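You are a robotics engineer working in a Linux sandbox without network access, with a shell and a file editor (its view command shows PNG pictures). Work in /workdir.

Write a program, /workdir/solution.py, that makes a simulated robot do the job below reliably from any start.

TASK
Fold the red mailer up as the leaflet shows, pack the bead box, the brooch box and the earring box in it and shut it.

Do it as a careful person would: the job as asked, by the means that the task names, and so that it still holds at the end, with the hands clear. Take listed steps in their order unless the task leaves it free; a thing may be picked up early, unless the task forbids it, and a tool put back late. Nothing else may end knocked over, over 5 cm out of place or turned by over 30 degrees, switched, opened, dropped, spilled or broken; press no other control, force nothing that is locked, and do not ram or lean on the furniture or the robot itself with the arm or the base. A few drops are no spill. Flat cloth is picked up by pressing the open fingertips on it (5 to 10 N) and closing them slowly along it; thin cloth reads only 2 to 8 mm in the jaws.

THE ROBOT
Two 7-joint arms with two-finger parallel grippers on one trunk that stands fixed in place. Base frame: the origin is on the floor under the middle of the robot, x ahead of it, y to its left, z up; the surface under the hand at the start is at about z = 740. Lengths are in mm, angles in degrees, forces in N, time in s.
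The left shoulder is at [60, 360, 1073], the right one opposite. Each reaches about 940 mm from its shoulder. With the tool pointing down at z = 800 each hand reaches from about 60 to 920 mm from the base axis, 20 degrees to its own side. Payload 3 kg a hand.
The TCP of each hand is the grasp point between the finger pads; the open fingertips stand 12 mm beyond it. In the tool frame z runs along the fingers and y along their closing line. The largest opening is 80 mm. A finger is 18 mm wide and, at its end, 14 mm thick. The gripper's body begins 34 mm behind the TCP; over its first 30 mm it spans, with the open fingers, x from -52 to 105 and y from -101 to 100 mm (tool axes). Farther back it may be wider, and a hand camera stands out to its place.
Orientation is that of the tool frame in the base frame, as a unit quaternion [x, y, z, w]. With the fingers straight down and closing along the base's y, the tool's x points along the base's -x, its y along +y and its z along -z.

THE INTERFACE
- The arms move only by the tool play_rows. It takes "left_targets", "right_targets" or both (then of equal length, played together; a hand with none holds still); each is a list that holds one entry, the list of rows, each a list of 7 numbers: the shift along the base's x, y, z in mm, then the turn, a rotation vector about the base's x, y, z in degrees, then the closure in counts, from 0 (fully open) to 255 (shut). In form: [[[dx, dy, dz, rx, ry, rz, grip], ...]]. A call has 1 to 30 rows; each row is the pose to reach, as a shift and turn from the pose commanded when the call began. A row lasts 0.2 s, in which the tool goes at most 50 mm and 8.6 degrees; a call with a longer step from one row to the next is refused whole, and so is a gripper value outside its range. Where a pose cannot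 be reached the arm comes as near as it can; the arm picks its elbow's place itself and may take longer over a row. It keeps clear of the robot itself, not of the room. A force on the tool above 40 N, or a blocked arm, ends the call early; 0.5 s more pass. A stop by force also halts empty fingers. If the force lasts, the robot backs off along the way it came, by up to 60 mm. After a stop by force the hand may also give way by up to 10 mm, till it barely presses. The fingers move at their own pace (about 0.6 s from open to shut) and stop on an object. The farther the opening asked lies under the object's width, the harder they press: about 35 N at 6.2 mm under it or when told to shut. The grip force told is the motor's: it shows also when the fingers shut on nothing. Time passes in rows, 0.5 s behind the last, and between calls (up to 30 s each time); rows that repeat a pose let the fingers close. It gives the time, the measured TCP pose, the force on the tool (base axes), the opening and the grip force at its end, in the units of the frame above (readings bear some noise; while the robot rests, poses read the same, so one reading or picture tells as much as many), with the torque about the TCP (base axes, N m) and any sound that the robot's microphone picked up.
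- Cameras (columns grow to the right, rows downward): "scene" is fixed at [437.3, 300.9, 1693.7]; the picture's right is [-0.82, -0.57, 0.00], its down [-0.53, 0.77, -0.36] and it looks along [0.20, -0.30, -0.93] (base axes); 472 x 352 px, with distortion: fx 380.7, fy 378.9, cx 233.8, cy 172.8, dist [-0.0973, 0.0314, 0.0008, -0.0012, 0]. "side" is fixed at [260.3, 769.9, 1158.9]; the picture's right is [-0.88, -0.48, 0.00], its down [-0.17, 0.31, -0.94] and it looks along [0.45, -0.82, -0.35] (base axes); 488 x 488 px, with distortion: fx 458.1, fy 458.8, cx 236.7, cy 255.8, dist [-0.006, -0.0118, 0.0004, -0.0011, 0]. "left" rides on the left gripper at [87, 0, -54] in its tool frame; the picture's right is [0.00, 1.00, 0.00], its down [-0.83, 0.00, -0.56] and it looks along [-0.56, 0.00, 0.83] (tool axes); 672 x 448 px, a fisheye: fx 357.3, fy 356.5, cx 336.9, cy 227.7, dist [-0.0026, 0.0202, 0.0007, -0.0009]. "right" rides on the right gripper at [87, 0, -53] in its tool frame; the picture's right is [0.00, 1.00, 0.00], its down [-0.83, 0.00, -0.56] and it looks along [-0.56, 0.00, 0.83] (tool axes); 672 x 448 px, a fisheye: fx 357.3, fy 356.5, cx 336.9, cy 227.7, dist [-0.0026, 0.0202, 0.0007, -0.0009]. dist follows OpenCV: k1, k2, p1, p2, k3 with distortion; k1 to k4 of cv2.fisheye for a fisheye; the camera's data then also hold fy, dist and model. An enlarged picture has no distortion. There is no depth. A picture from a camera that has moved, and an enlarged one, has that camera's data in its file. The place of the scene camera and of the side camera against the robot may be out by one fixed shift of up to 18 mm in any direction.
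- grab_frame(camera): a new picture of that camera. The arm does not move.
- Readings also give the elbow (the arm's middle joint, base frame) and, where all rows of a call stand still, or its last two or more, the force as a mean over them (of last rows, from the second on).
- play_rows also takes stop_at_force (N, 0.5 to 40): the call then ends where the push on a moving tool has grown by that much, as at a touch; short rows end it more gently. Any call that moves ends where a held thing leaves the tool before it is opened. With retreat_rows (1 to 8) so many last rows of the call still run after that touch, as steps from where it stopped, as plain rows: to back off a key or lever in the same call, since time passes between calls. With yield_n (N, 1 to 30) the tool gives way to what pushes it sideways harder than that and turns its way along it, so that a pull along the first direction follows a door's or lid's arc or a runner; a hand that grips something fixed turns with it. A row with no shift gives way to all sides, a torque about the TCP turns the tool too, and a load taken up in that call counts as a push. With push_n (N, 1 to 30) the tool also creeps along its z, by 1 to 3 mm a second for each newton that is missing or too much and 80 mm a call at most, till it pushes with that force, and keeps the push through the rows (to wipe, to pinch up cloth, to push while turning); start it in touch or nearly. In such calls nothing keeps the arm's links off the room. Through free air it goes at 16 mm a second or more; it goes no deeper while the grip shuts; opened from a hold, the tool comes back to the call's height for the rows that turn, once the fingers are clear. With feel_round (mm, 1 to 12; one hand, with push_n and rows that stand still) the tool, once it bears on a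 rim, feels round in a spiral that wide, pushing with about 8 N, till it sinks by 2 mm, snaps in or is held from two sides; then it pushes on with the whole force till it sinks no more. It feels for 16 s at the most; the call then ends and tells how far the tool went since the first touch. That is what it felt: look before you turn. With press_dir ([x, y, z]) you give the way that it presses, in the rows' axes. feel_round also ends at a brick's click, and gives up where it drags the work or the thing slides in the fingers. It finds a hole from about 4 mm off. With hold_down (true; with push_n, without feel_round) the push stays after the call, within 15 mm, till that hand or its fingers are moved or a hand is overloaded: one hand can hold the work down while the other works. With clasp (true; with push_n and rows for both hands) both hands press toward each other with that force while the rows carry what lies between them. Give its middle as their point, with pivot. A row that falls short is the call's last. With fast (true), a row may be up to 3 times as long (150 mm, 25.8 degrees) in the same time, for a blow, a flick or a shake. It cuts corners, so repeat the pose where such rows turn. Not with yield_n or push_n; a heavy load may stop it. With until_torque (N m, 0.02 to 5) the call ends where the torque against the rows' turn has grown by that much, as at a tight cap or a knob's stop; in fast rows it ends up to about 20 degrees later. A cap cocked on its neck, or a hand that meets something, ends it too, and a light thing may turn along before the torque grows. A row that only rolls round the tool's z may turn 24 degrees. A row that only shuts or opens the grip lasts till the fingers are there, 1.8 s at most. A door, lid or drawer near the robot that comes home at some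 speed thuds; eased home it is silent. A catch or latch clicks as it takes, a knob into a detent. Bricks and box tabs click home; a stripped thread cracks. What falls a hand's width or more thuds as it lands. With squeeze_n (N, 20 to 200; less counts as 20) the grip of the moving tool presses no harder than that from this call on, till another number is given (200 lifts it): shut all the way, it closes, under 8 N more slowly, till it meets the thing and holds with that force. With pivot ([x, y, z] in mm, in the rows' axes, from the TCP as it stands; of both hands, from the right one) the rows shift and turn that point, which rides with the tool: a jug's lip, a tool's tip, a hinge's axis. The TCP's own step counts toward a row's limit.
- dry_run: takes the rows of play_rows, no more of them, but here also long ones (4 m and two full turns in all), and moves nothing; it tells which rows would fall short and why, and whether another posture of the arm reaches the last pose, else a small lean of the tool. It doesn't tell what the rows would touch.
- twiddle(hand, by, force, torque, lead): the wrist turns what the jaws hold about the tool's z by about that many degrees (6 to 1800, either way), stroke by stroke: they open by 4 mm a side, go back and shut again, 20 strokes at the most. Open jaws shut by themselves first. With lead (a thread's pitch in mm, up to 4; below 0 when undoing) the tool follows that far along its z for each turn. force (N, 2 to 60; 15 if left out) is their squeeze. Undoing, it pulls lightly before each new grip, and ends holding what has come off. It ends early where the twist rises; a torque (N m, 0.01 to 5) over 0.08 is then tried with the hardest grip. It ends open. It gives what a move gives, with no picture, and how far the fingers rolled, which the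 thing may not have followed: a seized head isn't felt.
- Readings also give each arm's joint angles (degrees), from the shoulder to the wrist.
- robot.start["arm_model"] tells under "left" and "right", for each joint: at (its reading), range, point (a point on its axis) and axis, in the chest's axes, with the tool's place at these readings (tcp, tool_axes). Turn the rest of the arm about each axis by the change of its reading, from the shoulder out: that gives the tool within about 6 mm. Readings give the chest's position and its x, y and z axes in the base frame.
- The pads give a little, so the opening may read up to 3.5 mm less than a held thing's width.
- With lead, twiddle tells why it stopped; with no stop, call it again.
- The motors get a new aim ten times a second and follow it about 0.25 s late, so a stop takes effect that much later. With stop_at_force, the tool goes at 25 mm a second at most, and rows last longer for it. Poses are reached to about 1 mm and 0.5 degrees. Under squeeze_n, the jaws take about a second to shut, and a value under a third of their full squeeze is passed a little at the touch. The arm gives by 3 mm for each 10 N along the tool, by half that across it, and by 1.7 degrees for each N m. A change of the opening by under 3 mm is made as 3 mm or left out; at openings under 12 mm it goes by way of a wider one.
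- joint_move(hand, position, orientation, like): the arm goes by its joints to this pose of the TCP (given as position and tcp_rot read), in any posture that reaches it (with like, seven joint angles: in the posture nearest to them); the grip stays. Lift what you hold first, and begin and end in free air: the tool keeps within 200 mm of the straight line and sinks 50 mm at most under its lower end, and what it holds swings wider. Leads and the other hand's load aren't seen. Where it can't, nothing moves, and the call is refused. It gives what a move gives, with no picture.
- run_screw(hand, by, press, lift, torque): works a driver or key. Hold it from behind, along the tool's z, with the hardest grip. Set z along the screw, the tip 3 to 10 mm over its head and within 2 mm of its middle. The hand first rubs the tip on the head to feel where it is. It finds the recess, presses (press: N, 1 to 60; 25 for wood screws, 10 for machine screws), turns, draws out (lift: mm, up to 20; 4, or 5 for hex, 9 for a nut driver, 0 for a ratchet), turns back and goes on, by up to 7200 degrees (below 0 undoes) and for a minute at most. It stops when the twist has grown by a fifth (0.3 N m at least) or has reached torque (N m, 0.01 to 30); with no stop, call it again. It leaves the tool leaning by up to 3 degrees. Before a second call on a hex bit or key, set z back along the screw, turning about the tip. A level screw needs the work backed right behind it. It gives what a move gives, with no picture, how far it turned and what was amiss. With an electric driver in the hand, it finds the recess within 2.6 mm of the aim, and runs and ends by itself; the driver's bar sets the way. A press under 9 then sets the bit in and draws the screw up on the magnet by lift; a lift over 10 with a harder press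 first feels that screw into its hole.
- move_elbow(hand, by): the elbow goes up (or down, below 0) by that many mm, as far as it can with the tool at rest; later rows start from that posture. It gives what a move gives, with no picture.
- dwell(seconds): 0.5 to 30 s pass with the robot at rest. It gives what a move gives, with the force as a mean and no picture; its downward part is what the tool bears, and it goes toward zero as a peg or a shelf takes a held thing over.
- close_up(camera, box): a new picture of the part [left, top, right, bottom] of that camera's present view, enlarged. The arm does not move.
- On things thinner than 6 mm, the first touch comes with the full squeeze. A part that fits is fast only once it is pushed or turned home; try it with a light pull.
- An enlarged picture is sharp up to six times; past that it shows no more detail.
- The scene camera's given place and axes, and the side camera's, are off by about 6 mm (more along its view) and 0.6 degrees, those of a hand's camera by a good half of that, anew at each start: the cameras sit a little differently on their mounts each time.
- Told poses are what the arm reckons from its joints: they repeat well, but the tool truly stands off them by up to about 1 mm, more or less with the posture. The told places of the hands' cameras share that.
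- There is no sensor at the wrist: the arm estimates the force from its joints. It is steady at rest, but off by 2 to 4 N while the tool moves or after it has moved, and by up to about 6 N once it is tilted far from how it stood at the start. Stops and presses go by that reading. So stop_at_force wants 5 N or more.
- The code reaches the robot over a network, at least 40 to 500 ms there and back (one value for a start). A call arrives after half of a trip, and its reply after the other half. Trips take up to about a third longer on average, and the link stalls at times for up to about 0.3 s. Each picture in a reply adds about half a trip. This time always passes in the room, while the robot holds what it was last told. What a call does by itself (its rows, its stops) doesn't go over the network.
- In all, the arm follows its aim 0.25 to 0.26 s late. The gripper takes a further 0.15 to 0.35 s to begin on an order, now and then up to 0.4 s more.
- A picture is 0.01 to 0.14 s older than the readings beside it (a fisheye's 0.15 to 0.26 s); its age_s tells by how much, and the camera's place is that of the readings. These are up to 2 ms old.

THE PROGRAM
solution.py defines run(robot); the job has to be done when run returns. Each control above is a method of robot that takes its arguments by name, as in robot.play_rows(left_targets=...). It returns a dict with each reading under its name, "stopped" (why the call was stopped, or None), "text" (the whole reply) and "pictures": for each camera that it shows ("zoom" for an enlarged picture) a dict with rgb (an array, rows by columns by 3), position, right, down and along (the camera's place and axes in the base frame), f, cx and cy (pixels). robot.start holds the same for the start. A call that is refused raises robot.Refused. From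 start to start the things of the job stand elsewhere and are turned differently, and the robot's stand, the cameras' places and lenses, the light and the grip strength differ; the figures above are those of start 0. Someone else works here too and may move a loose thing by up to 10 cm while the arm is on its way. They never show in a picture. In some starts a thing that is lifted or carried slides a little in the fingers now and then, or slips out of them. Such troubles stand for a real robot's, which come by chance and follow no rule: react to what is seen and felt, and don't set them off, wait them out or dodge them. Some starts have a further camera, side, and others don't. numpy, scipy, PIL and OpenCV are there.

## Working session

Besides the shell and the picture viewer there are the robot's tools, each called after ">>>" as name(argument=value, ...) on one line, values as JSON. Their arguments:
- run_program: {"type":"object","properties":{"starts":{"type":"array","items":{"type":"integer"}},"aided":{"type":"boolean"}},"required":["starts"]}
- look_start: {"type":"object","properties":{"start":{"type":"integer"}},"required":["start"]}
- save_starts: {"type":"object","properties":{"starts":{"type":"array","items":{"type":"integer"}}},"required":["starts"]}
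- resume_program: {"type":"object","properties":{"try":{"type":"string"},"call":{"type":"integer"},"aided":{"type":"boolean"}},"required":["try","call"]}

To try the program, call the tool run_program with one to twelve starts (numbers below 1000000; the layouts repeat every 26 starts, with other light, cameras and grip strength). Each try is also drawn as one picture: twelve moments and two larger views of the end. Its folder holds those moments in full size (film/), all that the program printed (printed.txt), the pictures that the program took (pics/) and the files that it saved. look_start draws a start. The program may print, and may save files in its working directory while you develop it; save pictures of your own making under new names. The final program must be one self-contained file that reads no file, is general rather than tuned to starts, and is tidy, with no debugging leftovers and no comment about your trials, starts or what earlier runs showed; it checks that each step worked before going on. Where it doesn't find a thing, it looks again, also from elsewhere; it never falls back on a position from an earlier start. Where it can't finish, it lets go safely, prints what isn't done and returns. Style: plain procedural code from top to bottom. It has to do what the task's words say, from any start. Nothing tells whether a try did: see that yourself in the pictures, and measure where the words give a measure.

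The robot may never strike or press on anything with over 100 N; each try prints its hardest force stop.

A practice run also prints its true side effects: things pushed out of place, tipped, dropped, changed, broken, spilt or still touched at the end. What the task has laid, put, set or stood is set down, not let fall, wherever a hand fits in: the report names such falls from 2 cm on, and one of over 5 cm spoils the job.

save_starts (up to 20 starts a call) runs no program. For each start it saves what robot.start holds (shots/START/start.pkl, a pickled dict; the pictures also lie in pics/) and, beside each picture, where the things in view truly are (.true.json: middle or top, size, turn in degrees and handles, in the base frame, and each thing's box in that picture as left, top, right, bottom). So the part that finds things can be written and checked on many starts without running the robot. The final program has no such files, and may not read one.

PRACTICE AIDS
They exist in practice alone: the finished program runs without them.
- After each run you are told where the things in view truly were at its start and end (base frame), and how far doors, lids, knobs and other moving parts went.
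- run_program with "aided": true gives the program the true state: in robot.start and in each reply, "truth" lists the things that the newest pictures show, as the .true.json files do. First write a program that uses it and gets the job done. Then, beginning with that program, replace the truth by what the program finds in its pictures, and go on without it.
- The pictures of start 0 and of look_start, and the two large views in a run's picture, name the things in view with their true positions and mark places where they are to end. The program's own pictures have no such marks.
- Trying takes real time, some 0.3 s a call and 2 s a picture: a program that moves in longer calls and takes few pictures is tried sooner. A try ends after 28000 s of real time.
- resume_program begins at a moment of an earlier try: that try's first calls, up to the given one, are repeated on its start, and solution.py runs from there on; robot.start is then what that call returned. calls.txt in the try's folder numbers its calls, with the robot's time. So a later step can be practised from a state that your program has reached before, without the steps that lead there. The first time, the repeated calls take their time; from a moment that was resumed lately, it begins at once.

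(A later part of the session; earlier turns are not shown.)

```bash
cd /workdir; cat src/p4.py | tail -n +421
```

```text
        hold_back_upright(LEFT)
    clicked = seat_tab(side)
    move(side, tips(vec(side * 85, -14, 25), *from_top(), 60), tips(vec(side * 85, -14, 76), *from_top()),
         tips(vec(side * 180, -14, 100), *from_top(side * 25)))
    if clicked:
        known.update({wall: 90, top: 85, inner: 95, 'back': 88})
        known.update({f'{NAME[side]} front ear': 89, f'{NAME[side]} back ear': 89})
    park(side)
    let_go(-side, 36)
    park(-side)
    look(side, wall)
    require(clicked and known[wall] > 82, f'the {NAME[side]} wall did not lock')


# ---------------------------------------------------------------- packing

def slide_to_workplace():
    """Draw the partly folded mailer to the workplace."""
    side = RIGHT if known['left wing'] > 30 else prying_side()
    pinch_front(side, max(CARRY_ANGLE, known['front']), *((60, 24) if known['back'] > 60 else (35, 18)))
    carry_to_workplace(side)
    let_go(side, 40)
    park(side)
    look(-side, 'front')
    park(-side)


def clear_way_to_boxes():
    """If the lid stands where the left arm passes, move the mailer aside; folded, it needs less room."""
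    if known['y'] > -140:
        known['workplace'] = choose_workplace()
        if known['workplace'][1] < known['y'] - 25:
            slide_to_workplace()


def heading_to(point):
    return np.degrees(np.arctan2(point[1] - 360, point[0] - 60))


def search_box(name):
    """Look for a box where it was last seen, and then over the table. Tells whether it was found."""
    places = [(box_frame(boxes.pop(name))[0], 260)] if name in boxes else []
    places += [(vec(x, y, known['z']), 400) for x, y in ((640, 170), (760, 90), (520, 260), (520, 40), (680, 320))]
    for target, distance in places:
        boxes.update(find_boxes(photograph(LEFT, eye_pose(LEFT, target, heading_to(target) / 2, distance, 25))))
        if name in boxes:
            return True
    return False


def box_grip(box, by_ends=False):
    """A pose with the jaws across the box's width or length; if possible upright, within reach and clear of things."""
    centre, (length, width) = box_frame(box)[0], BOX_SIZE[box['name']]
    others = [box_frame(other)[0] for other in boxes.values() if other['name'] != box['name']]
    choices = []
    for quarter in range(0, 4, 1 if by_ends or length == width else 2):
        roll = ROLL_MIDDLE[LEFT] + wrapped(box['yaw'] + 90 * quarter - ROLL_MIDDLE[LEFT])
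        size = length if quarter % 2 else width
        for pitch in (0, 10, -10, 20, 30, 36):
            axes = turn(H, roll) @ turn(V, pitch) @ DOWN
            position = centre - 9 * axes[:, 2]
            fingers = centre + np.outer((-1, 1), axes[:, 1]) * (size / 2 + 16)
            body = in_mailer(position + vec((0, 101, -50), (0, -101, -50), (100, 0, -50)) @ axes.T)
            cost = abs(pitch) + 0.08 * abs(roll) + 50 * (abs(roll - ROLL_MIDDLE[LEFT]) > 155)
            cost += 3 * max(0, 30 - spare_reach(LEFT, position, axes[:, 2]))
            cost += sum(3 * max(0, 42 - np.linalg.norm(fingers - other, axis=1).min()) for other in others)
            cost += 100 * np.any((np.abs(body[:, 0]) < 150) & (np.abs(body[:, 1]) < 95))
            choices.append((cost, position, axes, size + 16))
    return min(choices, key=lambda choice: choice[0])[1:]


def pick_up_box(name, by_ends=False):
    """Take a box with the left hand. Gives the box's corners in the tool's frame."""
    for _ in range(3):
        position, axes, _ = box_grip(boxes[name], by_ends)
        seen = find_boxes(photograph(LEFT, (position - 60 * axes[:, 2], axes, 80), high=130))
        require(name in seen, f'the {name} is no longer where it was')
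        shift = np.linalg.norm(box_frame(seen[name])[0] - box_frame(boxes[name])[0])
        boxes.update(seen)
        if shift < 12:
            break
    _, axes, width = grip = box_grip(boxes[name], by_ends)
    move(LEFT, shifted(grip, 22 * H))
    move(LEFT, shifted(grip, -14 * H), step=3, touch=7)
    position = measured(LEFT)[0]
    require(position[2] < grip[0][2] + 2, f'the fingers landed on something beside the {name}')
    centre = vec(*box_frame(boxes[name])[0][:2], position[2] + 12 * axes[2, 2] - 7 * abs(axes[2, 0]) + BOX_HEIGHT / 2)
    position = position + 4 * H
    move(LEFT, (position, axes, None))
    jaws(LEFT, 0)
    require(abs(opening(LEFT) + 17 - width) < 4, f'the {name} is not in the jaws')
    half = vec(*BOX_SIZE[name], BOX_HEIGHT) / 2
    level = np.column_stack([np.cross(axes[:, 1], H), axes[:, 1], H])
    corners = np.array([half * (x, y, z) for x in (-1, 1) for y in (-1, 1) for z in (-1, 1)]) @ level.T
    return (corners + centre - position) @ axes


def bring_box_nearer(name):
    """Take a box that lies awkwardly, and stand it on a free spot of the table where it is easy to reach."""
    pick_up_box(name, by_ends=True)
    room = np.minimum(known['to things'], known['to edge'])
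    cost = np.hypot(MAP_X - 620, MAP_Y - known['y'] - 320) + 10 * np.maximum(75 - room, 0)
    cost += 10 * np.maximum(280 - np.hypot(MAP_X - known['x'], MAP_Y - known['y']), 0)
    spot = {'x': MAP_X.flat[cost.argmin()], 'y': MAP_Y.flat[cost.argmin()]}
    position, axes, _ = aim[LEFT]
    goal = (position + box_frame({**boxes[name], **spot})[0] - box_frame(boxes[name])[0], axes, None)
    travel(LEFT, shifted(goal, 10 * H), high=70, step=20, loaded=True)
    move(LEFT, shifted(goal, -12 * H), step=3, touch=7, loaded=True)
    boxes[name].update(spot)
    jaws(LEFT, 76)


def set_box_in(name, corners):
    """Set the held box down in its place in the row. The hand leans at the ends to clear the side walls."""
    end, width = BOX_PLACE[name], BOX_SIZE[name][1]
    hand = from_top(-14 * end)
    around_tips = (corners - 12 * H) @ tool_axes(*hand).T
    u = end * (62.5 - width / 2) if end else -sum(BOX_PLACE[other] * BOX_SIZE[other][1] for other in BOX_SIZE) / 2
    v = -4
    lowest = max(CARD + 0.5 - around_tips[:, 2].min(), 12 if end else 21.5)
    crossing = RIM + 14 - around_tips[:, 2].min()
    move(LEFT, shifted(aim[LEFT], 20 * H), step=15, loaded=True)
    travel(LEFT, tips(vec(-245, -20, crossing), *hand), tips(vec(u - 4 * end, v, crossing), *hand),
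           high=crossing + 12, step=30, loaded=True)
    move(LEFT, tips(vec(u - 3 * end, v, lowest + 24), *hand), step=12, loaded=True)
    goal = tips(vec(u, v, lowest), *hand)
    move(LEFT, goal, step=4, touch=8, loaded=True)
    require(opening(LEFT) > width - 6, f'the {name} has left the jaws')
    require(measured(LEFT)[0][2] < goal[0][2] + 10, f'something is in the way of the {name}')
    jaws(LEFT, width + 6)
    move(LEFT, tips(vec(u - 3 * end, v, 45), *hand), tips(vec(u - 5 * end, v, 100), *hand), step=15)


def area_inside():
    """How much of the mailer's floor is covered with things, as the left hand sees it from above."""
    view = photograph(LEFT, tips(vec(-20, -15, 165), *from_top(-10), 80), high=170)
    park(LEFT)
    foreign, seen = from_above(view, 'foreign', CARD + BOX_HEIGHT)
    u, v, _ = np.moveaxis(in_mailer(np.dstack([MAP_X, MAP_Y, MAP_X])), -1, 0)
    covered = cv2.morphologyEx(np.uint8((foreign > 0) & seen), cv2.MORPH_CLOSE, np.ones((3, 3)))
    return covered[(np.abs(u) < 78) & (np.abs(v) < 46)].sum() * CELL ** 2


def put_box_back(grip):
    """Set a box that is still in the jaws down where it was taken from."""
    if 30 < opening(LEFT) < 58 and latest['left_grasp_force'] > 5:
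        travel(LEFT, shifted(grip, 20 * H), high=170, step=25)
        move(LEFT, shifted(grip, -3 * H), step=3, touch=7)


def pack_box(name):
    if search_box(name):
        position, axes, _ = box_grip(boxes[name])
        if spare_reach(LEFT, position, axes[:, 2]) < 22 or -axes[2, 2] < cos(15):
            bring_box_nearer(name)
        corners = pick_up_box(name)
        grip = aim[LEFT]
        try:
            set_box_in(name, corners)
        except Trouble:
            put_box_back(grip)
            raise
        del boxes[name]
    area = area_inside()
    require(area - known['packed area'] > 0.5 * np.prod(BOX_SIZE[name]), f'the {name} is not seen in the mailer')
    known['packed area'] = area


# ---------------------------------------------------------------- the lid

def with_lid(pose):
    """A pose that is meant for an upright lid, moved with the lid as it really stands."""
    pose = pivoted(pose, vec(0, HALF_DEPTH, HINGE), U, known['back'] + known['lid'] - 90)
    return shifted(pose, WALL * cos(known['back']) * V)


def on_tuck(lid, tuck, r, outside=0):
    """The point r along the tuck and so far outside it, with the lid and the tuck at these angles."""
    return vec(0, HALF_DEPTH - LID * sin(lid) - r * sin(lid + tuck) + outside * cos(lid + tuck),
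               HINGE + LID * cos(lid) + r * cos(lid + tuck) + outside * sin(lid + tuck))


def crease_tuck():
    """Bend the tuck forward. It must keep some spring, to bear on the front wall when the lid is shut."""
    def grip(angle, back=0, width=None):
        point = on_tuck(0, angle, 31 + back * cos(55)) - U * (46 + back * sin(55))
        return with_lid(tips(point, (V * sin(angle) - H * cos(angle)) * cos(55) + U * sin(55),
                             H * cos(angle) - V * sin(angle), width))

    start = known['tuck']
    travel(LEFT, grip(start, 55, 64), high=240)
    move(LEFT, grip(start), step=15)
    jaws(LEFT, 0)
    require(1.2 < opening(LEFT) < 6, 'the tuck is not in the jaws')
    move(LEFT, *map(grip, np.linspace(start, 80, 9)), step=8, swing=5)
    wait(4)
    move(LEFT, *map(grip, (70, 60, 50, 44)), step=8, swing=5)
    jaws(LEFT, 30)
    move(LEFT, grip(44, 60))
    known['tuck'] = 44


def fold_wing(side):
    """Push a wing of the lid square, then squeeze it nearly flat on the lid so that it stays turned in."""
    hand = from_side(side, 6)

    def pushing(angle, clear=0):
        behind = CARD / 2 + clear
        point = vec(side * (77 + 46 * cos(angle) + behind * sin(angle)),
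                    HALF_DEPTH - 46 * sin(angle) + behind * cos(angle), 116)
        return with_lid(tips(point, *hand, 0, -V, 14))

    def around(u, before, behind):
        return with_lid(tips(vec(side * u, HALF_DEPTH + (behind - before) / 2, 116), *hand, before + behind))

    travel(side, shifted(pushing(0, 14), side * 45 * U), high=130)
    move(side, pushing(0, 14), step=20)
    move(side, *map(pushing, (0, 10, 20, 32, 45)), step=6)
    move(side, *map(pushing, (60, 75, 90)), step=1.6)
    squeeze = [(78.5, 34, 24)] * 3 + [(70, 34, 20), (64, 34, 8), (55, 32, 3), (48, 24, 1.4)] + [(45, 11.6, 1.4)] * 2
    move(side, *[around(*place) for place in squeeze], step=5)
    wait(8)
    move(side, around(48, 24, 4), around(55, 34, 8), around(85, 34, 8), around(150, 34, 8), step=12)
    known[f'{NAME[side]} wing'] = 97


def prepare_lid():
    """While the right hand holds the front wall, the left one creases the tuck and the left wing."""
    if known['tuck'] > 30 and known['left wing'] > 78:
        return
    look(LEFT)
    park(LEFT)
    pinch_front(RIGHT, 90)
    look(LEFT)
    if known['tuck'] < 30:
        crease_tuck()
    if known['left wing'] < 78:
        fold_wing(LEFT)
    look(LEFT, 'tuck', 'left wing')
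    require(known['tuck'] > 30, 'the tuck does not stay bent')
    require(known['left wing'] > 78, 'the left wing does not stay in')
    park(LEFT)
    jaws(RIGHT, 30)
    move(RIGHT, front_grip(RIGHT, 90, r=74), shifted(front_grip(RIGHT, 90, r=74), vec(30, -70, 10)))
    park(RIGHT)


def hold_left_wall():
    pose = tips(vec(-82, 0, RIM + 9), *from_side(LEFT, 8), 56)
    travel(LEFT, shifted(pose, vec(-53, 0, 6)), high=130)
    move(LEFT, shifted(pose, 4 * H), step=12)
    press_down(LEFT, pose, -0.27 * H, 28, force(LEFT)[2])


def span(front_pad, tilt, width):
    """The right hand from above with its jaws along v, tilted toward the front, and its front pad at that point."""
    across = V * cos(tilt) + H * sin(tilt)
    return tips(front_pad + across * width / 2, V * sin(tilt) - H * cos(tilt), U, width)


def lead_tuck_in():
    """Span the tuck and the lid with the jaws, turn with them, and lead the tuck in behind the front wall."""
    hinge, slant = vec(0, HALF_DEPTH, HINGE), known['back'] + known['lid'] - 90

    def leading(lid, tuck, r, tilt, gap):
        lid, tilt = max(lid, slant), min(30, tilt + max(0, slant - lid))
        point = on_tuck(lid, tuck, r, CARD / 2)
        width = (CARD / 2 + gap - (point - hinge) @ (V * cos(lid) + H * sin(lid))) / cos(lid - tilt)
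        return span(point, tilt, min(width, 76))

    def easing(lid, r, low, width):
        point = hinge + r * (H * cos(lid) - V * sin(lid)) + CARD / 2 * (V * cos(lid) + H * sin(lid))
        tilt = np.degrees(np.arcsin((point[2] - low) / width))
        return span(point - width * (V * cos(tilt) + H * sin(tilt)), tilt, width)

    travel(RIGHT, leading(0, 21, 62, 0, 42), high=240)
    for place in ((0, 34, 40, 0, 41), (0, 64, 37, -6, 30), (0, 90, 36, -16, 27), (0, 107, 36.5, -27, 20),
                  (5, 112, 35, -33, 8), (15, 114, 35, -25, 1), (30, 114, 35, -10, 0), (45, 114, 35, 5, 0),
                  (55, 114, 35, 15, 0), (63, 113, 35, 23, 0)):
        move(RIGHT, leading(*place), step=7)
    for place in ((67, 53, 72, 60), (75, 55, 70, 62), (83, 58, 68, 62)):
        move(RIGHT, easing(*place), step=5)
    lift_off(LEFT, vec(-80, 0, 2))


def press_lid_home():
    move(RIGHT, span(vec(0, -66, 67), 0, 62), span(vec(0, -66, 65), 0, 62), step=3)
    wait(4)
    move(RIGHT, span(vec(0, -66, 72), 0, 62), step=3)
    move(RIGHT, span(vec(0, -66, 150), 0, 62))
    known.update({'lid': 90, 'tuck': 89})


def shut_mailer():
    """While the left hand holds the left wall, the right one creases the right wing and shuts the lid."""
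    if known['lid'] < 20:
        prepare_lid()
    if known['lid'] < 70:
        hold_left_wall()
        look(RIGHT, 'lid', slack=12)
        if known['right wing'] < 78:
            fold_wing(RIGHT)
            look(RIGHT, 'right wing')
            require(known['right wing'] > 78, 'the right wing does not stay in')
        lead_tuck_in()
    else:
        travel(RIGHT, span(vec(0, -66, 105), 0, 62))
    press_lid_home()
    park(LEFT)
    look(RIGHT, 'lid')
    park(RIGHT)
    require(known['lid'] > 86, 'the lid does not stay shut')


# ---------------------------------------------------------------- the job

def recover():
    """After a trouble: let go, see how the mailer stands now, and bring it back if it has left the workplace."""
    back_off()
    if 'workplace' not in known:
        return
    look_afresh()
    strayed = np.abs(vec(known['x'], known['y'], known['yaw']) - known['workplace']) > (22, 25, 6)
    if strayed.any() and known['back'] > 25 and known['right wing'] < 30:
        slide_to_workplace()


def achieve(step, *arguments):
    """Do a step, up to four times. Tells whether it worked."""
    for attempt in range(4):
        try:
            if attempt:
                recover()
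            step(*arguments)
            return True
        except (Trouble, robot.Refused) as trouble:
            print(f'Trouble: {trouble}.')
    return False


def begin(given_robot):
    global robot
    robot = given_robot
    latest.update(robot.start, **{'busy hand': LEFT})
    aim.update({side: (*measured(side), opening(side)) for side in NAME})
    boxes.clear()
    known.clear()
    known.update(dict.fromkeys(CREASES + mount_keys(LEFT) + mount_keys(RIGHT) + ['x', 'y', 'packed area'], 0.0))
    known.update(yaw=-90.0, z=TABLE)


def run(given_robot):
    begin(given_robot)
    steps = [('finding the mailer', find_blank),
             ('starting the front and back walls', start_folding),
             ('the front and back walls and the right ears', stand_ends_up, RIGHT),
             ('the left ears', stand_ends_up, LEFT),
             ('the right wall', build_side_wall, RIGHT),
             ('the left wall', build_side_wall, LEFT),
             ('making room for packing', clear_way_to_boxes),
             *[(f'packing the {name}', pack_box, name) for name in BOX_PLACE],
             ('shutting the lid', shut_mailer)]
    while steps and achieve(*steps[0][1:]):
        steps.pop(0)
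    if steps:
        try:
            back_off()
        except (Trouble, robot.Refused) as trouble:
            print(f'Trouble while letting go: {trouble}.')
        print('Not done: ' + '; '.join(step[0] for step in steps) + '.')
    else:
        print('The mailer is folded, packed and shut.')
```

```bash
cd /workdir; cat src/p2.py src/p3.py
```

```text
# ---------------------------------------------------------------- the boxes

def box_frame(box):
    return vec(box['x'], box['y'], box['z']), turn(H, box['yaw'])


def box_silhouette(box, eye):
    """Points on the edges of the box that bound it as seen from the eye, and their directions, in its frame."""
    centre, axes = box_frame(box)
    half = vec(*BOX_SIZE[box['name']], BOX_HEIGHT) / 2
    eye = (eye - centre) @ axes
    points, directions = [], []
    for along in range(3):
        for signs in ((1, 1), (1, -1), (-1, 1), (-1, -1)):
            middle = np.insert(vec(*signs), along, 0)
            if (middle * eye > half).sum() == 1:
                steps = np.arange(3 - half[along], half[along] - 2, 3)
                points += [middle * half + np.eye(3)[along] * step for step in steps]
                directions += [np.eye(3)[along]] * len(steps)
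    return np.array(points), np.array(directions)


def fit_box(view, box, measure):
    """Fit a box of its known size to the picture. Its quality is the share of its outline that was found."""
    eye = camera_pose(view, known)[0]
    pixels_a_mm = view['f'] / np.linalg.norm(box_frame(box)[0] - eye)
    level = view['coolness' if box['name'] == 'earring box' else 'darkness']
    print_width = np.ones((2 * int(0.8 + pixels_a_mm) + 1,) * 2)
    level, belongs = (cv2.morphologyEx(image, cv2.MORPH_CLOSE, print_width) for image in (level, view[measure]))
    for reach in (10, 6, 3):
        centre, axes = box_frame(box)
        points, directions = box_silhouette(box, eye)
        pixels = project(view, known, centre + points @ axes.T)
        normals = unit(project(view, known, centre + (points + directions) @ axes.T) - pixels)[:, ::-1] * [1, -1]
        normals *= np.sign((normals * (pixels - project(view, known, centre))).sum(1, keepdims=True))
        offsets, found = find_edges(level, belongs, pixels, normals, 0.5 + reach * pixels_a_mm)
        found &= in_sight(view, pixels)
        pixels = pixels + normals * offsets[:, None]

        def misses(trial):
            centre, axes = box_frame(trial)
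            miss = ((project(view, known, centre + points @ axes.T) - pixels) * normals).sum(1)
            return miss[found] / (0.3 * reach * pixels_a_mm)

        box = adjust(box, {'x': 10, 'y': 10, 'yaw': 15}, misses)
    return {**box, 'quality': (np.abs(misses(box)) < 2.5).sum() / len(points)}


def name_by_colour(view, place):
    top = place + np.array([[(u, v, BOX_HEIGHT / 2) for u in range(-10, 11, 2) for v in range(-10, 11, 2)]])
    pixels = project(view, known, top)
    red, green, _ = np.median(pick_up_pixels(view['colour'], pixels)[0], axis=0)
    if green > 1.25 * red + 5:
        return 'bead box'
    return 'earring box' if np.median(pick_up_pixels(view['darkness'], pixels)) < 0.2 else 'brooch box'


def box_patches(view, measure):
    """The middle and the turn of each patch of about a box's size where that measure is positive."""
    level, seen = from_above(view, measure, BOX_HEIGHT)
    patches = cv2.morphologyEx(np.uint8((level > 0) & seen), cv2.MORPH_CLOSE, np.ones((3, 3)))
    patches = cv2.morphologyEx(patches, cv2.MORPH_OPEN, np.ones((3, 3)))
    for contour in cv2.findContours(patches, cv2.RETR_LIST, cv2.CHAIN_APPROX_SIMPLE)[0]:
        (column, row), sides, angle = cv2.minAreaRect(contour)
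        if 25 <= min(sides) * CELL <= max(sides) * CELL <= 90 and cv2.contourArea(contour, oriented=True) < 0:
            yield vec(MAP_X[0, 0] + row * CELL, MAP_Y[0, 0] + column * CELL, known['z'] + BOX_HEIGHT / 2 + 5), -angle


def find_boxes(view):
    """The boxes that the picture shows outside the mailer, by name."""
    found = {}
    for measure in BOX_MEASURES:
        for place, yaw in box_patches(view, measure):
            name = name_by_colour(view, place)
            for extra in (0, 45) if name == 'brooch box' else (0, 45, 90, 135):
                box = fit_box(view, dict(zip('xyz', place), name=name, yaw=yaw + extra), measure)
                if box['quality'] > found.get(name, {'quality': 0.68})['quality']:
                    found[name] = box
    return found


# ---------------------------------------------------------------- where to work

def spare_reach(side, position, z):
    """How much farther the arm could stretch with the TCP at this position and the tool along z."""
    wrist = position - 207 * z - vec(60, -360 * side, 1073)
    along = (wrist * z).sum(-1)
    return 719 - np.hypot(along, np.sqrt((wrist ** 2).sum(-1) - along ** 2) - 88)


def gaps_to(mask):
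    """For each cell of the map the distance to the nearest cell of the mask; negative within it."""
    outside, inside = (cv2.distanceTransform(np.uint8(cells), cv2.DIST_L2, 5) for cells in (~mask, mask))
    return CELL * np.clip(outside - inside, -300, 300)


def placed(places, points):
    """Points of the mailer's frame in the room, for each place given as x, y and yaw."""
    x, y, yaw = places.T[..., None]
    u, v, h = np.array(points, float).T
    return np.dstack([x + cos(yaw) * u - sin(yaw) * v, y + sin(yaw) * u + cos(yaw) * v, 0 * x + known['z'] + h])


def intrusion(gaps, places, points, margin):
    """For each place, how far these points of the blank come within the margin. Side walls that stand draw them in."""
    if known['left wall'] > 82:
        points = np.clip(points, (-HALF_WIDTH, -HALF_DEPTH, 0), (HALF_WIDTH, 75, 0))
    return np.maximum(margin - pick_up_pixels(gaps, to_cells(placed(places, points))).min(1), 0)


def under_blank():
    cells = np.zeros(MAP_X.shape, np.uint8)
    for panel in PANELS.values():
        cv2.fillConvexPoly(cells, np.int32(to_cells(np.array([in_room(vec(u, v, 0)) for u, v in panel[3]]))), 1)
    return cells > 0


def map_table(views):
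    """Maps of the distance to the nearest thing in the way, to the nearest place off the table and to the cloth."""
    free, floor, blue = np.zeros((3, *MAP_X.shape), bool)
    for view in views:
        darkness, seen = from_above(view, 'darkness')
        coolness, redness = (from_above(view, key)[0] for key in ('coolness', 'redness'))
        free |= seen & np.where(redness > RED, under_blank(), (darkness < 0.35) & (coolness < -0.02))
        floor |= seen & (darkness > 0.45) & (coolness < 0.12)
        blue |= seen & (coolness > 0.18) & (darkness < 0.6)
    free = cv2.morphologyEx(np.uint8(free), cv2.MORPH_CLOSE, np.ones((5, 5))) > 0
    things, cloth = (cv2.morphologyEx(np.uint8(cells & ~free), cv2.MORPH_OPEN, np.ones((5, 5)))
                     for cells in (~floor | blue, blue))
    centres = [tuple(np.int32(to_cells(box_frame(box)[0])).tolist()) for box in boxes.values()]
    for one in centres:
        for other in centres:
            cv2.line(things, one, other, 1, int(TRAY_WIDTH / CELL))
            cv2.line(cloth, one, other, 0, int(TRAY_WIDTH / CELL))
    known.update({'to things': gaps_to(things > 0), 'to edge': gaps_to(~free), 'to cloth': gaps_to(cloth > 0)})


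def spot_on_cloth():
    """If the buffing cloth laps over the flat blank: a point well on the cloth, at that place. Otherwise None."""
    lapping = (gaps_to(under_blank()) < 8) & (known['to cloth'] < 0)
    if known['back'] > 20 or prying_side() == RIGHT or not lapping.any():
        return None
    cost = np.hypot(MAP_X - MAP_X[lapping].mean(), MAP_Y - MAP_Y[lapping].mean())
    cost += 3 * np.maximum(22 + known['to cloth'], 0)
    return vec(MAP_X.flat[cost.argmin()], MAP_Y.flat[cost.argmin()], known['z'])


def choose_workplace():
    """The place and turn of the mailer where both arms reach it, the table bears it and nothing is in the way."""
    to_things, to_edge = known['to things'], known['to edge']
    hands = [(side * u, v, 0) for side in NAME for u, v in ((245, -70), (245, -20), (245, 30), (200, 80))]
    bearing = [(-90, -55, 0), (90, -55, 0), (-190, 0, 0), (190, 0, 0), (70, 160, 0)]
    places = vec(*[(x, y, yaw) for x in range(525, 640, 5) for y in range(-280, -60, 5) for yaw in (-92, -95, -98)])
    cost = 0.03 * np.linalg.norm(places[:, :2] - (565, -185), axis=1) + 0.1 * np.abs(places[:, 2] + 95)
    cost += intrusion(to_things, places, BLANK, 15) + 0.03 * intrusion(to_things, places, BLANK, 70)
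    cost += intrusion(to_things, places, hands, 10)
    cost += 0.7 * intrusion(to_edge, places, bearing, 20) + 0.1 * intrusion(to_edge, places, bearing, 50)
    for side, tip, behind in FARTHEST:
        tip, behind = placed(places, [tip, behind]).transpose(1, 0, 2)
        cost += 2 * np.maximum(12 - spare_reach(side, tip - 12 * unit(tip - behind), unit(tip - behind)), 0)
    return places[cost.argmin()]


def choose_route():
    """Places of the mailer on a way to the workplace that leads round the things."""
    start, goal = vec(known['x'], known['y'], known['yaw']), known['workplace']
    start[2] = goal[2] + wrapped(start[2] - goal[2])
    shares, routes = np.linspace(0, 1, 9)[1:, None], []
    for bend in [vec(x, y, 0) for x in range(-120, 61, 20) for y in range(-60, 121, 20)]:
        for first_part in (0, 0.5):
            by = start + (goal - start) * first_part + bend
            route = np.vstack([start + (by - start) * shares, by + (goal - by) * shares])
            cost = intrusion(known['to things'], route, BLANK, 15).mean() + 0.02 * np.linalg.norm(bend) - first_part
            routes.append((cost, route))
    return min(routes, key=lambda entry: entry[0])[1]


# ---------------------------------------------------------------- moving

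def measured(side):
    return vec(*latest[f'{NAME[side]}_position']), Rotation.from_quat(latest[f'{NAME[side]}_tcp_rot']).as_matrix()


def opening(side):
    return latest[f'{NAME[side]}_grip_width']


def force(side):
    """The force on that hand, in the mailer's axes."""
    return vec(*latest[f'{NAME[side]}_ft_force']) @ mailer_frame()[1]


def wait(seconds):
    latest.update(robot.dwell(seconds=seconds))


def require(condition, complaint):
    if not condition:
        raise Trouble(complaint)


def lean_and_roll(side, axes):
    """An orientation as a lean (a rotation vector) after a roll about the vertical that this wrist can make."""
    across = np.cross(-H, axes[:, 2])
    lean = across / (np.linalg.norm(across) + 1e-9) * np.degrees(np.arccos(np.clip(-axes[2, 2], -1, 1)))
    x = turn(lean, -1) @ axes[:, 0]
    return lean, ROLL_MIDDLE[side] + wrapped(np.degrees(np.arctan2(-x[1], -x[0])) - ROLL_MIDDLE[side])


def rows_through(side, poses, step, swing):
    """Poses at most a step and a swing apart that lead from the hand's aim through the given ones."""
    rows = [aim[side]]
    for position, axes, width in poses:
        start = np.hstack([rows[-1][0], *lean_and_roll(side, rows[-1][1]), rows[-1][2]])
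        change = np.hstack([position, *lean_and_roll(side, axes), start[7] if width is None else width]) - start
        length = max(np.linalg.norm(change[:3]) / step, (np.linalg.norm(change[3:6]) + abs(change[6])) / swing)
        count = max(1, int(np.ceil(length - 1e-6)))
        for row in start + change * np.arange(1, count + 1)[:, None] / count:
            rows.append((row[:3], turn(row[3:6], 1) @ turn(H, row[6]) @ DOWN, row[7]))
    return rows[1:]


def as_targets(side, rows):
    position, axes, _ = aim[side]
    targets = [[*(row[0] - position), *Rotation.from_matrix(row[1] @ axes.T).as_rotvec(degrees=True),
                round(255 * (1 - np.clip(row[2], 0, 80) / 80))] for row in rows]
    return {f'{NAME[side]}_targets': [np.array(targets).tolist()]}


def move(side, *poses, step=44, swing=8.4, touch=None, firm=False, loaded=False, rough=False):
    """Take a hand through the poses. With touch it stops at that force; the result tells whether it did.

    A firm move may end at the robot's own force limit. A loaded hand must keep what it holds. A rough move
    may fall short of a pose that is out of reach."""
    rows, hitches = rows_through(side, poses, step, swing), 0
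    latest['busy hand'] = side
    while rows:
        batch, rows = rows[:30], rows[30:]
        latest.update(robot.play_rows(**as_targets(side, batch), **({'stop_at_force': touch} if touch else {})))
        aim[side] = batch[-1]
        sounds.extend(re.findall(r'click', latest['text']))
        if not latest['stopped'] and 'out of reach' not in latest['text']:
            continue
        number = re.search(r'row (\d+)', latest['text'])
        last = min(int(number[1]), len(batch)) - 1 if number else 0
        aim[side] = (*measured(side), batch[last][2])
        hitches += 1
        if not latest['stopped']:
            near = np.linalg.norm(aim[side][0] - batch[last][0]) < 15
            require(rough or near and hitches < 5, 'a pose is out of reach')
            rest = (batch[last + 1:] + rows)[2 * rough * hitches:] or (batch[last + 1:] + rows)[-1:]
            rows = rows_through(side, rest, step, swing) if hitches < 5 else []
        elif 'left the tool' in latest['text']:
            require(not loaded and hitches < 5, 'the hand lost what it held')
            rows = rows_through(side, batch[last:] + rows, step, swing)
        else:
            require(touch or firm, f'the {NAME[side]} hand met something')
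            return True
    return False


def jaws(side, width):
    move(side, (*aim[side][:2], width))


def shifted(pose, offset):
    """A pose moved by an offset that is given in the mailer's axes."""
    return (pose[0] + mailer_frame()[1] @ offset, *pose[1:])


def pivoted(pose, point, axis, angle):
    """A pose turned about a line that is given in the mailer's frame."""
    centre, fold = in_room(point), turn(mailer_frame()[1] @ axis, angle)
    return centre + fold @ (pose[0] - centre), fold @ pose[1], pose[2]


def travel(side, goal, *further, high=150, **options):
    """Rise to that height over the table at least, cross over, come down on the goal and go on from there."""
    def raised(pose):
        return (vec(*pose[0][:2], max(pose[0][2], known['z'] + high)), *pose[1:])

    move(side, raised(aim[side]), raised(goal), goal, *further, **options)


def tips(point, z, x, width=None, finger=None, face=0):
    """The pose that brings the middle between the fingertips to a point; all in the mailer's frame.

    With finger, a direction, the finger on that side comes there instead, face mm out from its pad."""
    axes, offset = tool_axes(z, x), vec(0, 0, 12)
    if finger is not None:
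        offset[1] = np.sign(axes[:, 1] @ finger) * (width / 2 + face)
    return in_room(point - axes @ offset), mailer_frame()[1] @ axes, width


def from_side(side, pitch, heading=0):
    """The tool's z and x for a hand that comes from that side, pitched down, with its camera on top."""
    inward = turn(H, heading) @ (-side * U)
    return inward * cos(pitch) - H * sin(pitch), inward * sin(pitch) + H * cos(pitch)


def from_top(toward_u=0, toward_v=0):
    """The tool's z and x for a hand that comes from above and leans so, with its camera to the front."""
    return -vec(np.tan(np.radians(toward_u)), np.tan(np.radians(toward_v)), 1), -V


def park(side, high=200):
    travel(side, tips(vec(side * 260, -20, 200), *from_top()), high=high, rough=True)
    aim[side] = (*measured(side), aim[side][2])


def lift_off(side, offset):
    """Take the load off a hand that presses down, and move it away by that offset."""
    pose = (*measured(side), None)
    move(side, shifted(pose, 4 * H), step=3)
    move(side, shifted(pose, offset))


def back_off():
    """Let go with the busy hand and then with the holding one; draw each back the way it points, and up."""
    for side in (latest['busy hand'], -latest['busy hand']):
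        position, axes = measured(side)
        if position[2] < known['z'] + 240:
            move(side, (position + 2 * H, axes, None), step=4, rough=True)
            jaws(side, np.clip(opening(side) + 8, 64, 80))
            move(side, (position - 60 * axes[:, 2] + 8 * H, axes, 80), step=12, rough=True)
        travel(side, (vec(*STAND_BY[side]), DOWN, None), high=260, rough=True)


# ---------------------------------------------------------------- looking

def eye_pose(side, target, heading, distance, tilt):
    """A pose from which the hand's camera sees the target along that heading, tilted from the vertical."""
    for tilt in range(tilt, 66, 5):
        axes = turn(H, heading) @ turn(V, 24 - tilt) @ DOWN
        position = target - distance * turn(H, heading) @ vec(sin(tilt), 0, -cos(tilt)) - axes @ CAMERA_MOUNT
        if spare_reach(side, position, axes[:, 2]) > 15:
            break
    return position, axes, 80


def photograph(side, pose, high=150):
    travel(side, pose, pose, pose, high=high, rough=True)
    aim[side] = (*measured(side), 80)
    return make_view(side, robot.grab_frame(camera=NAME[side])['pictures'][NAME[side]], aim[-side])


def view_mailer(side):
    """Photograph the mailer from that side's front corner; the higher it stands, the flatter the view."""
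    risen = np.clip(known['back'] / 75, 0, 1)
    target = in_room(vec(side * 30, 15 * risen, 10 + 55 * risen))
    return photograph(side, eye_pose(side, target, side * 42, 355, int(40 + 12 * risen)), high=200 + 60 * risen)


def look(side, *creases, slack=30):
    """See with one hand where the mailer stands, and at what angles these creases are."""
    before = mailer_frame()[0]
    state, share = read_mailer([view_mailer(side)], creases)
    require(share > 0.6, 'the mailer does not look as it should')
    known.update(state)
    require(np.linalg.norm(mailer_frame()[0] - before) < slack, 'the mailer has moved')


def look_afresh():
    """See with both hands where the mailer stands, taking none of its angles for granted."""
    creases = ['front', 'back', 'lid', 'tuck']
    for name in NAME.values():
        ears = [f'{name} front ear', f'{name} back ear'] if known[f'{name} wall'] < 30 else []
        creases += [f'{name} wall', f'{name} wing', *ears]
    for _ in range(2):
        views, before = [], mailer_frame()[0]
        for side in NAME:
            views.append(view_mailer(side))
            move(side, (vec(*STAND_BY[side]), DOWN, None), rough=True)
        state, share = read_mailer(views, creases)
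        require(share > 0.5, 'the mailer is not in sight')
        known.update(state)
        if np.linalg.norm(mailer_frame()[0] - before) < 40:
            break
```

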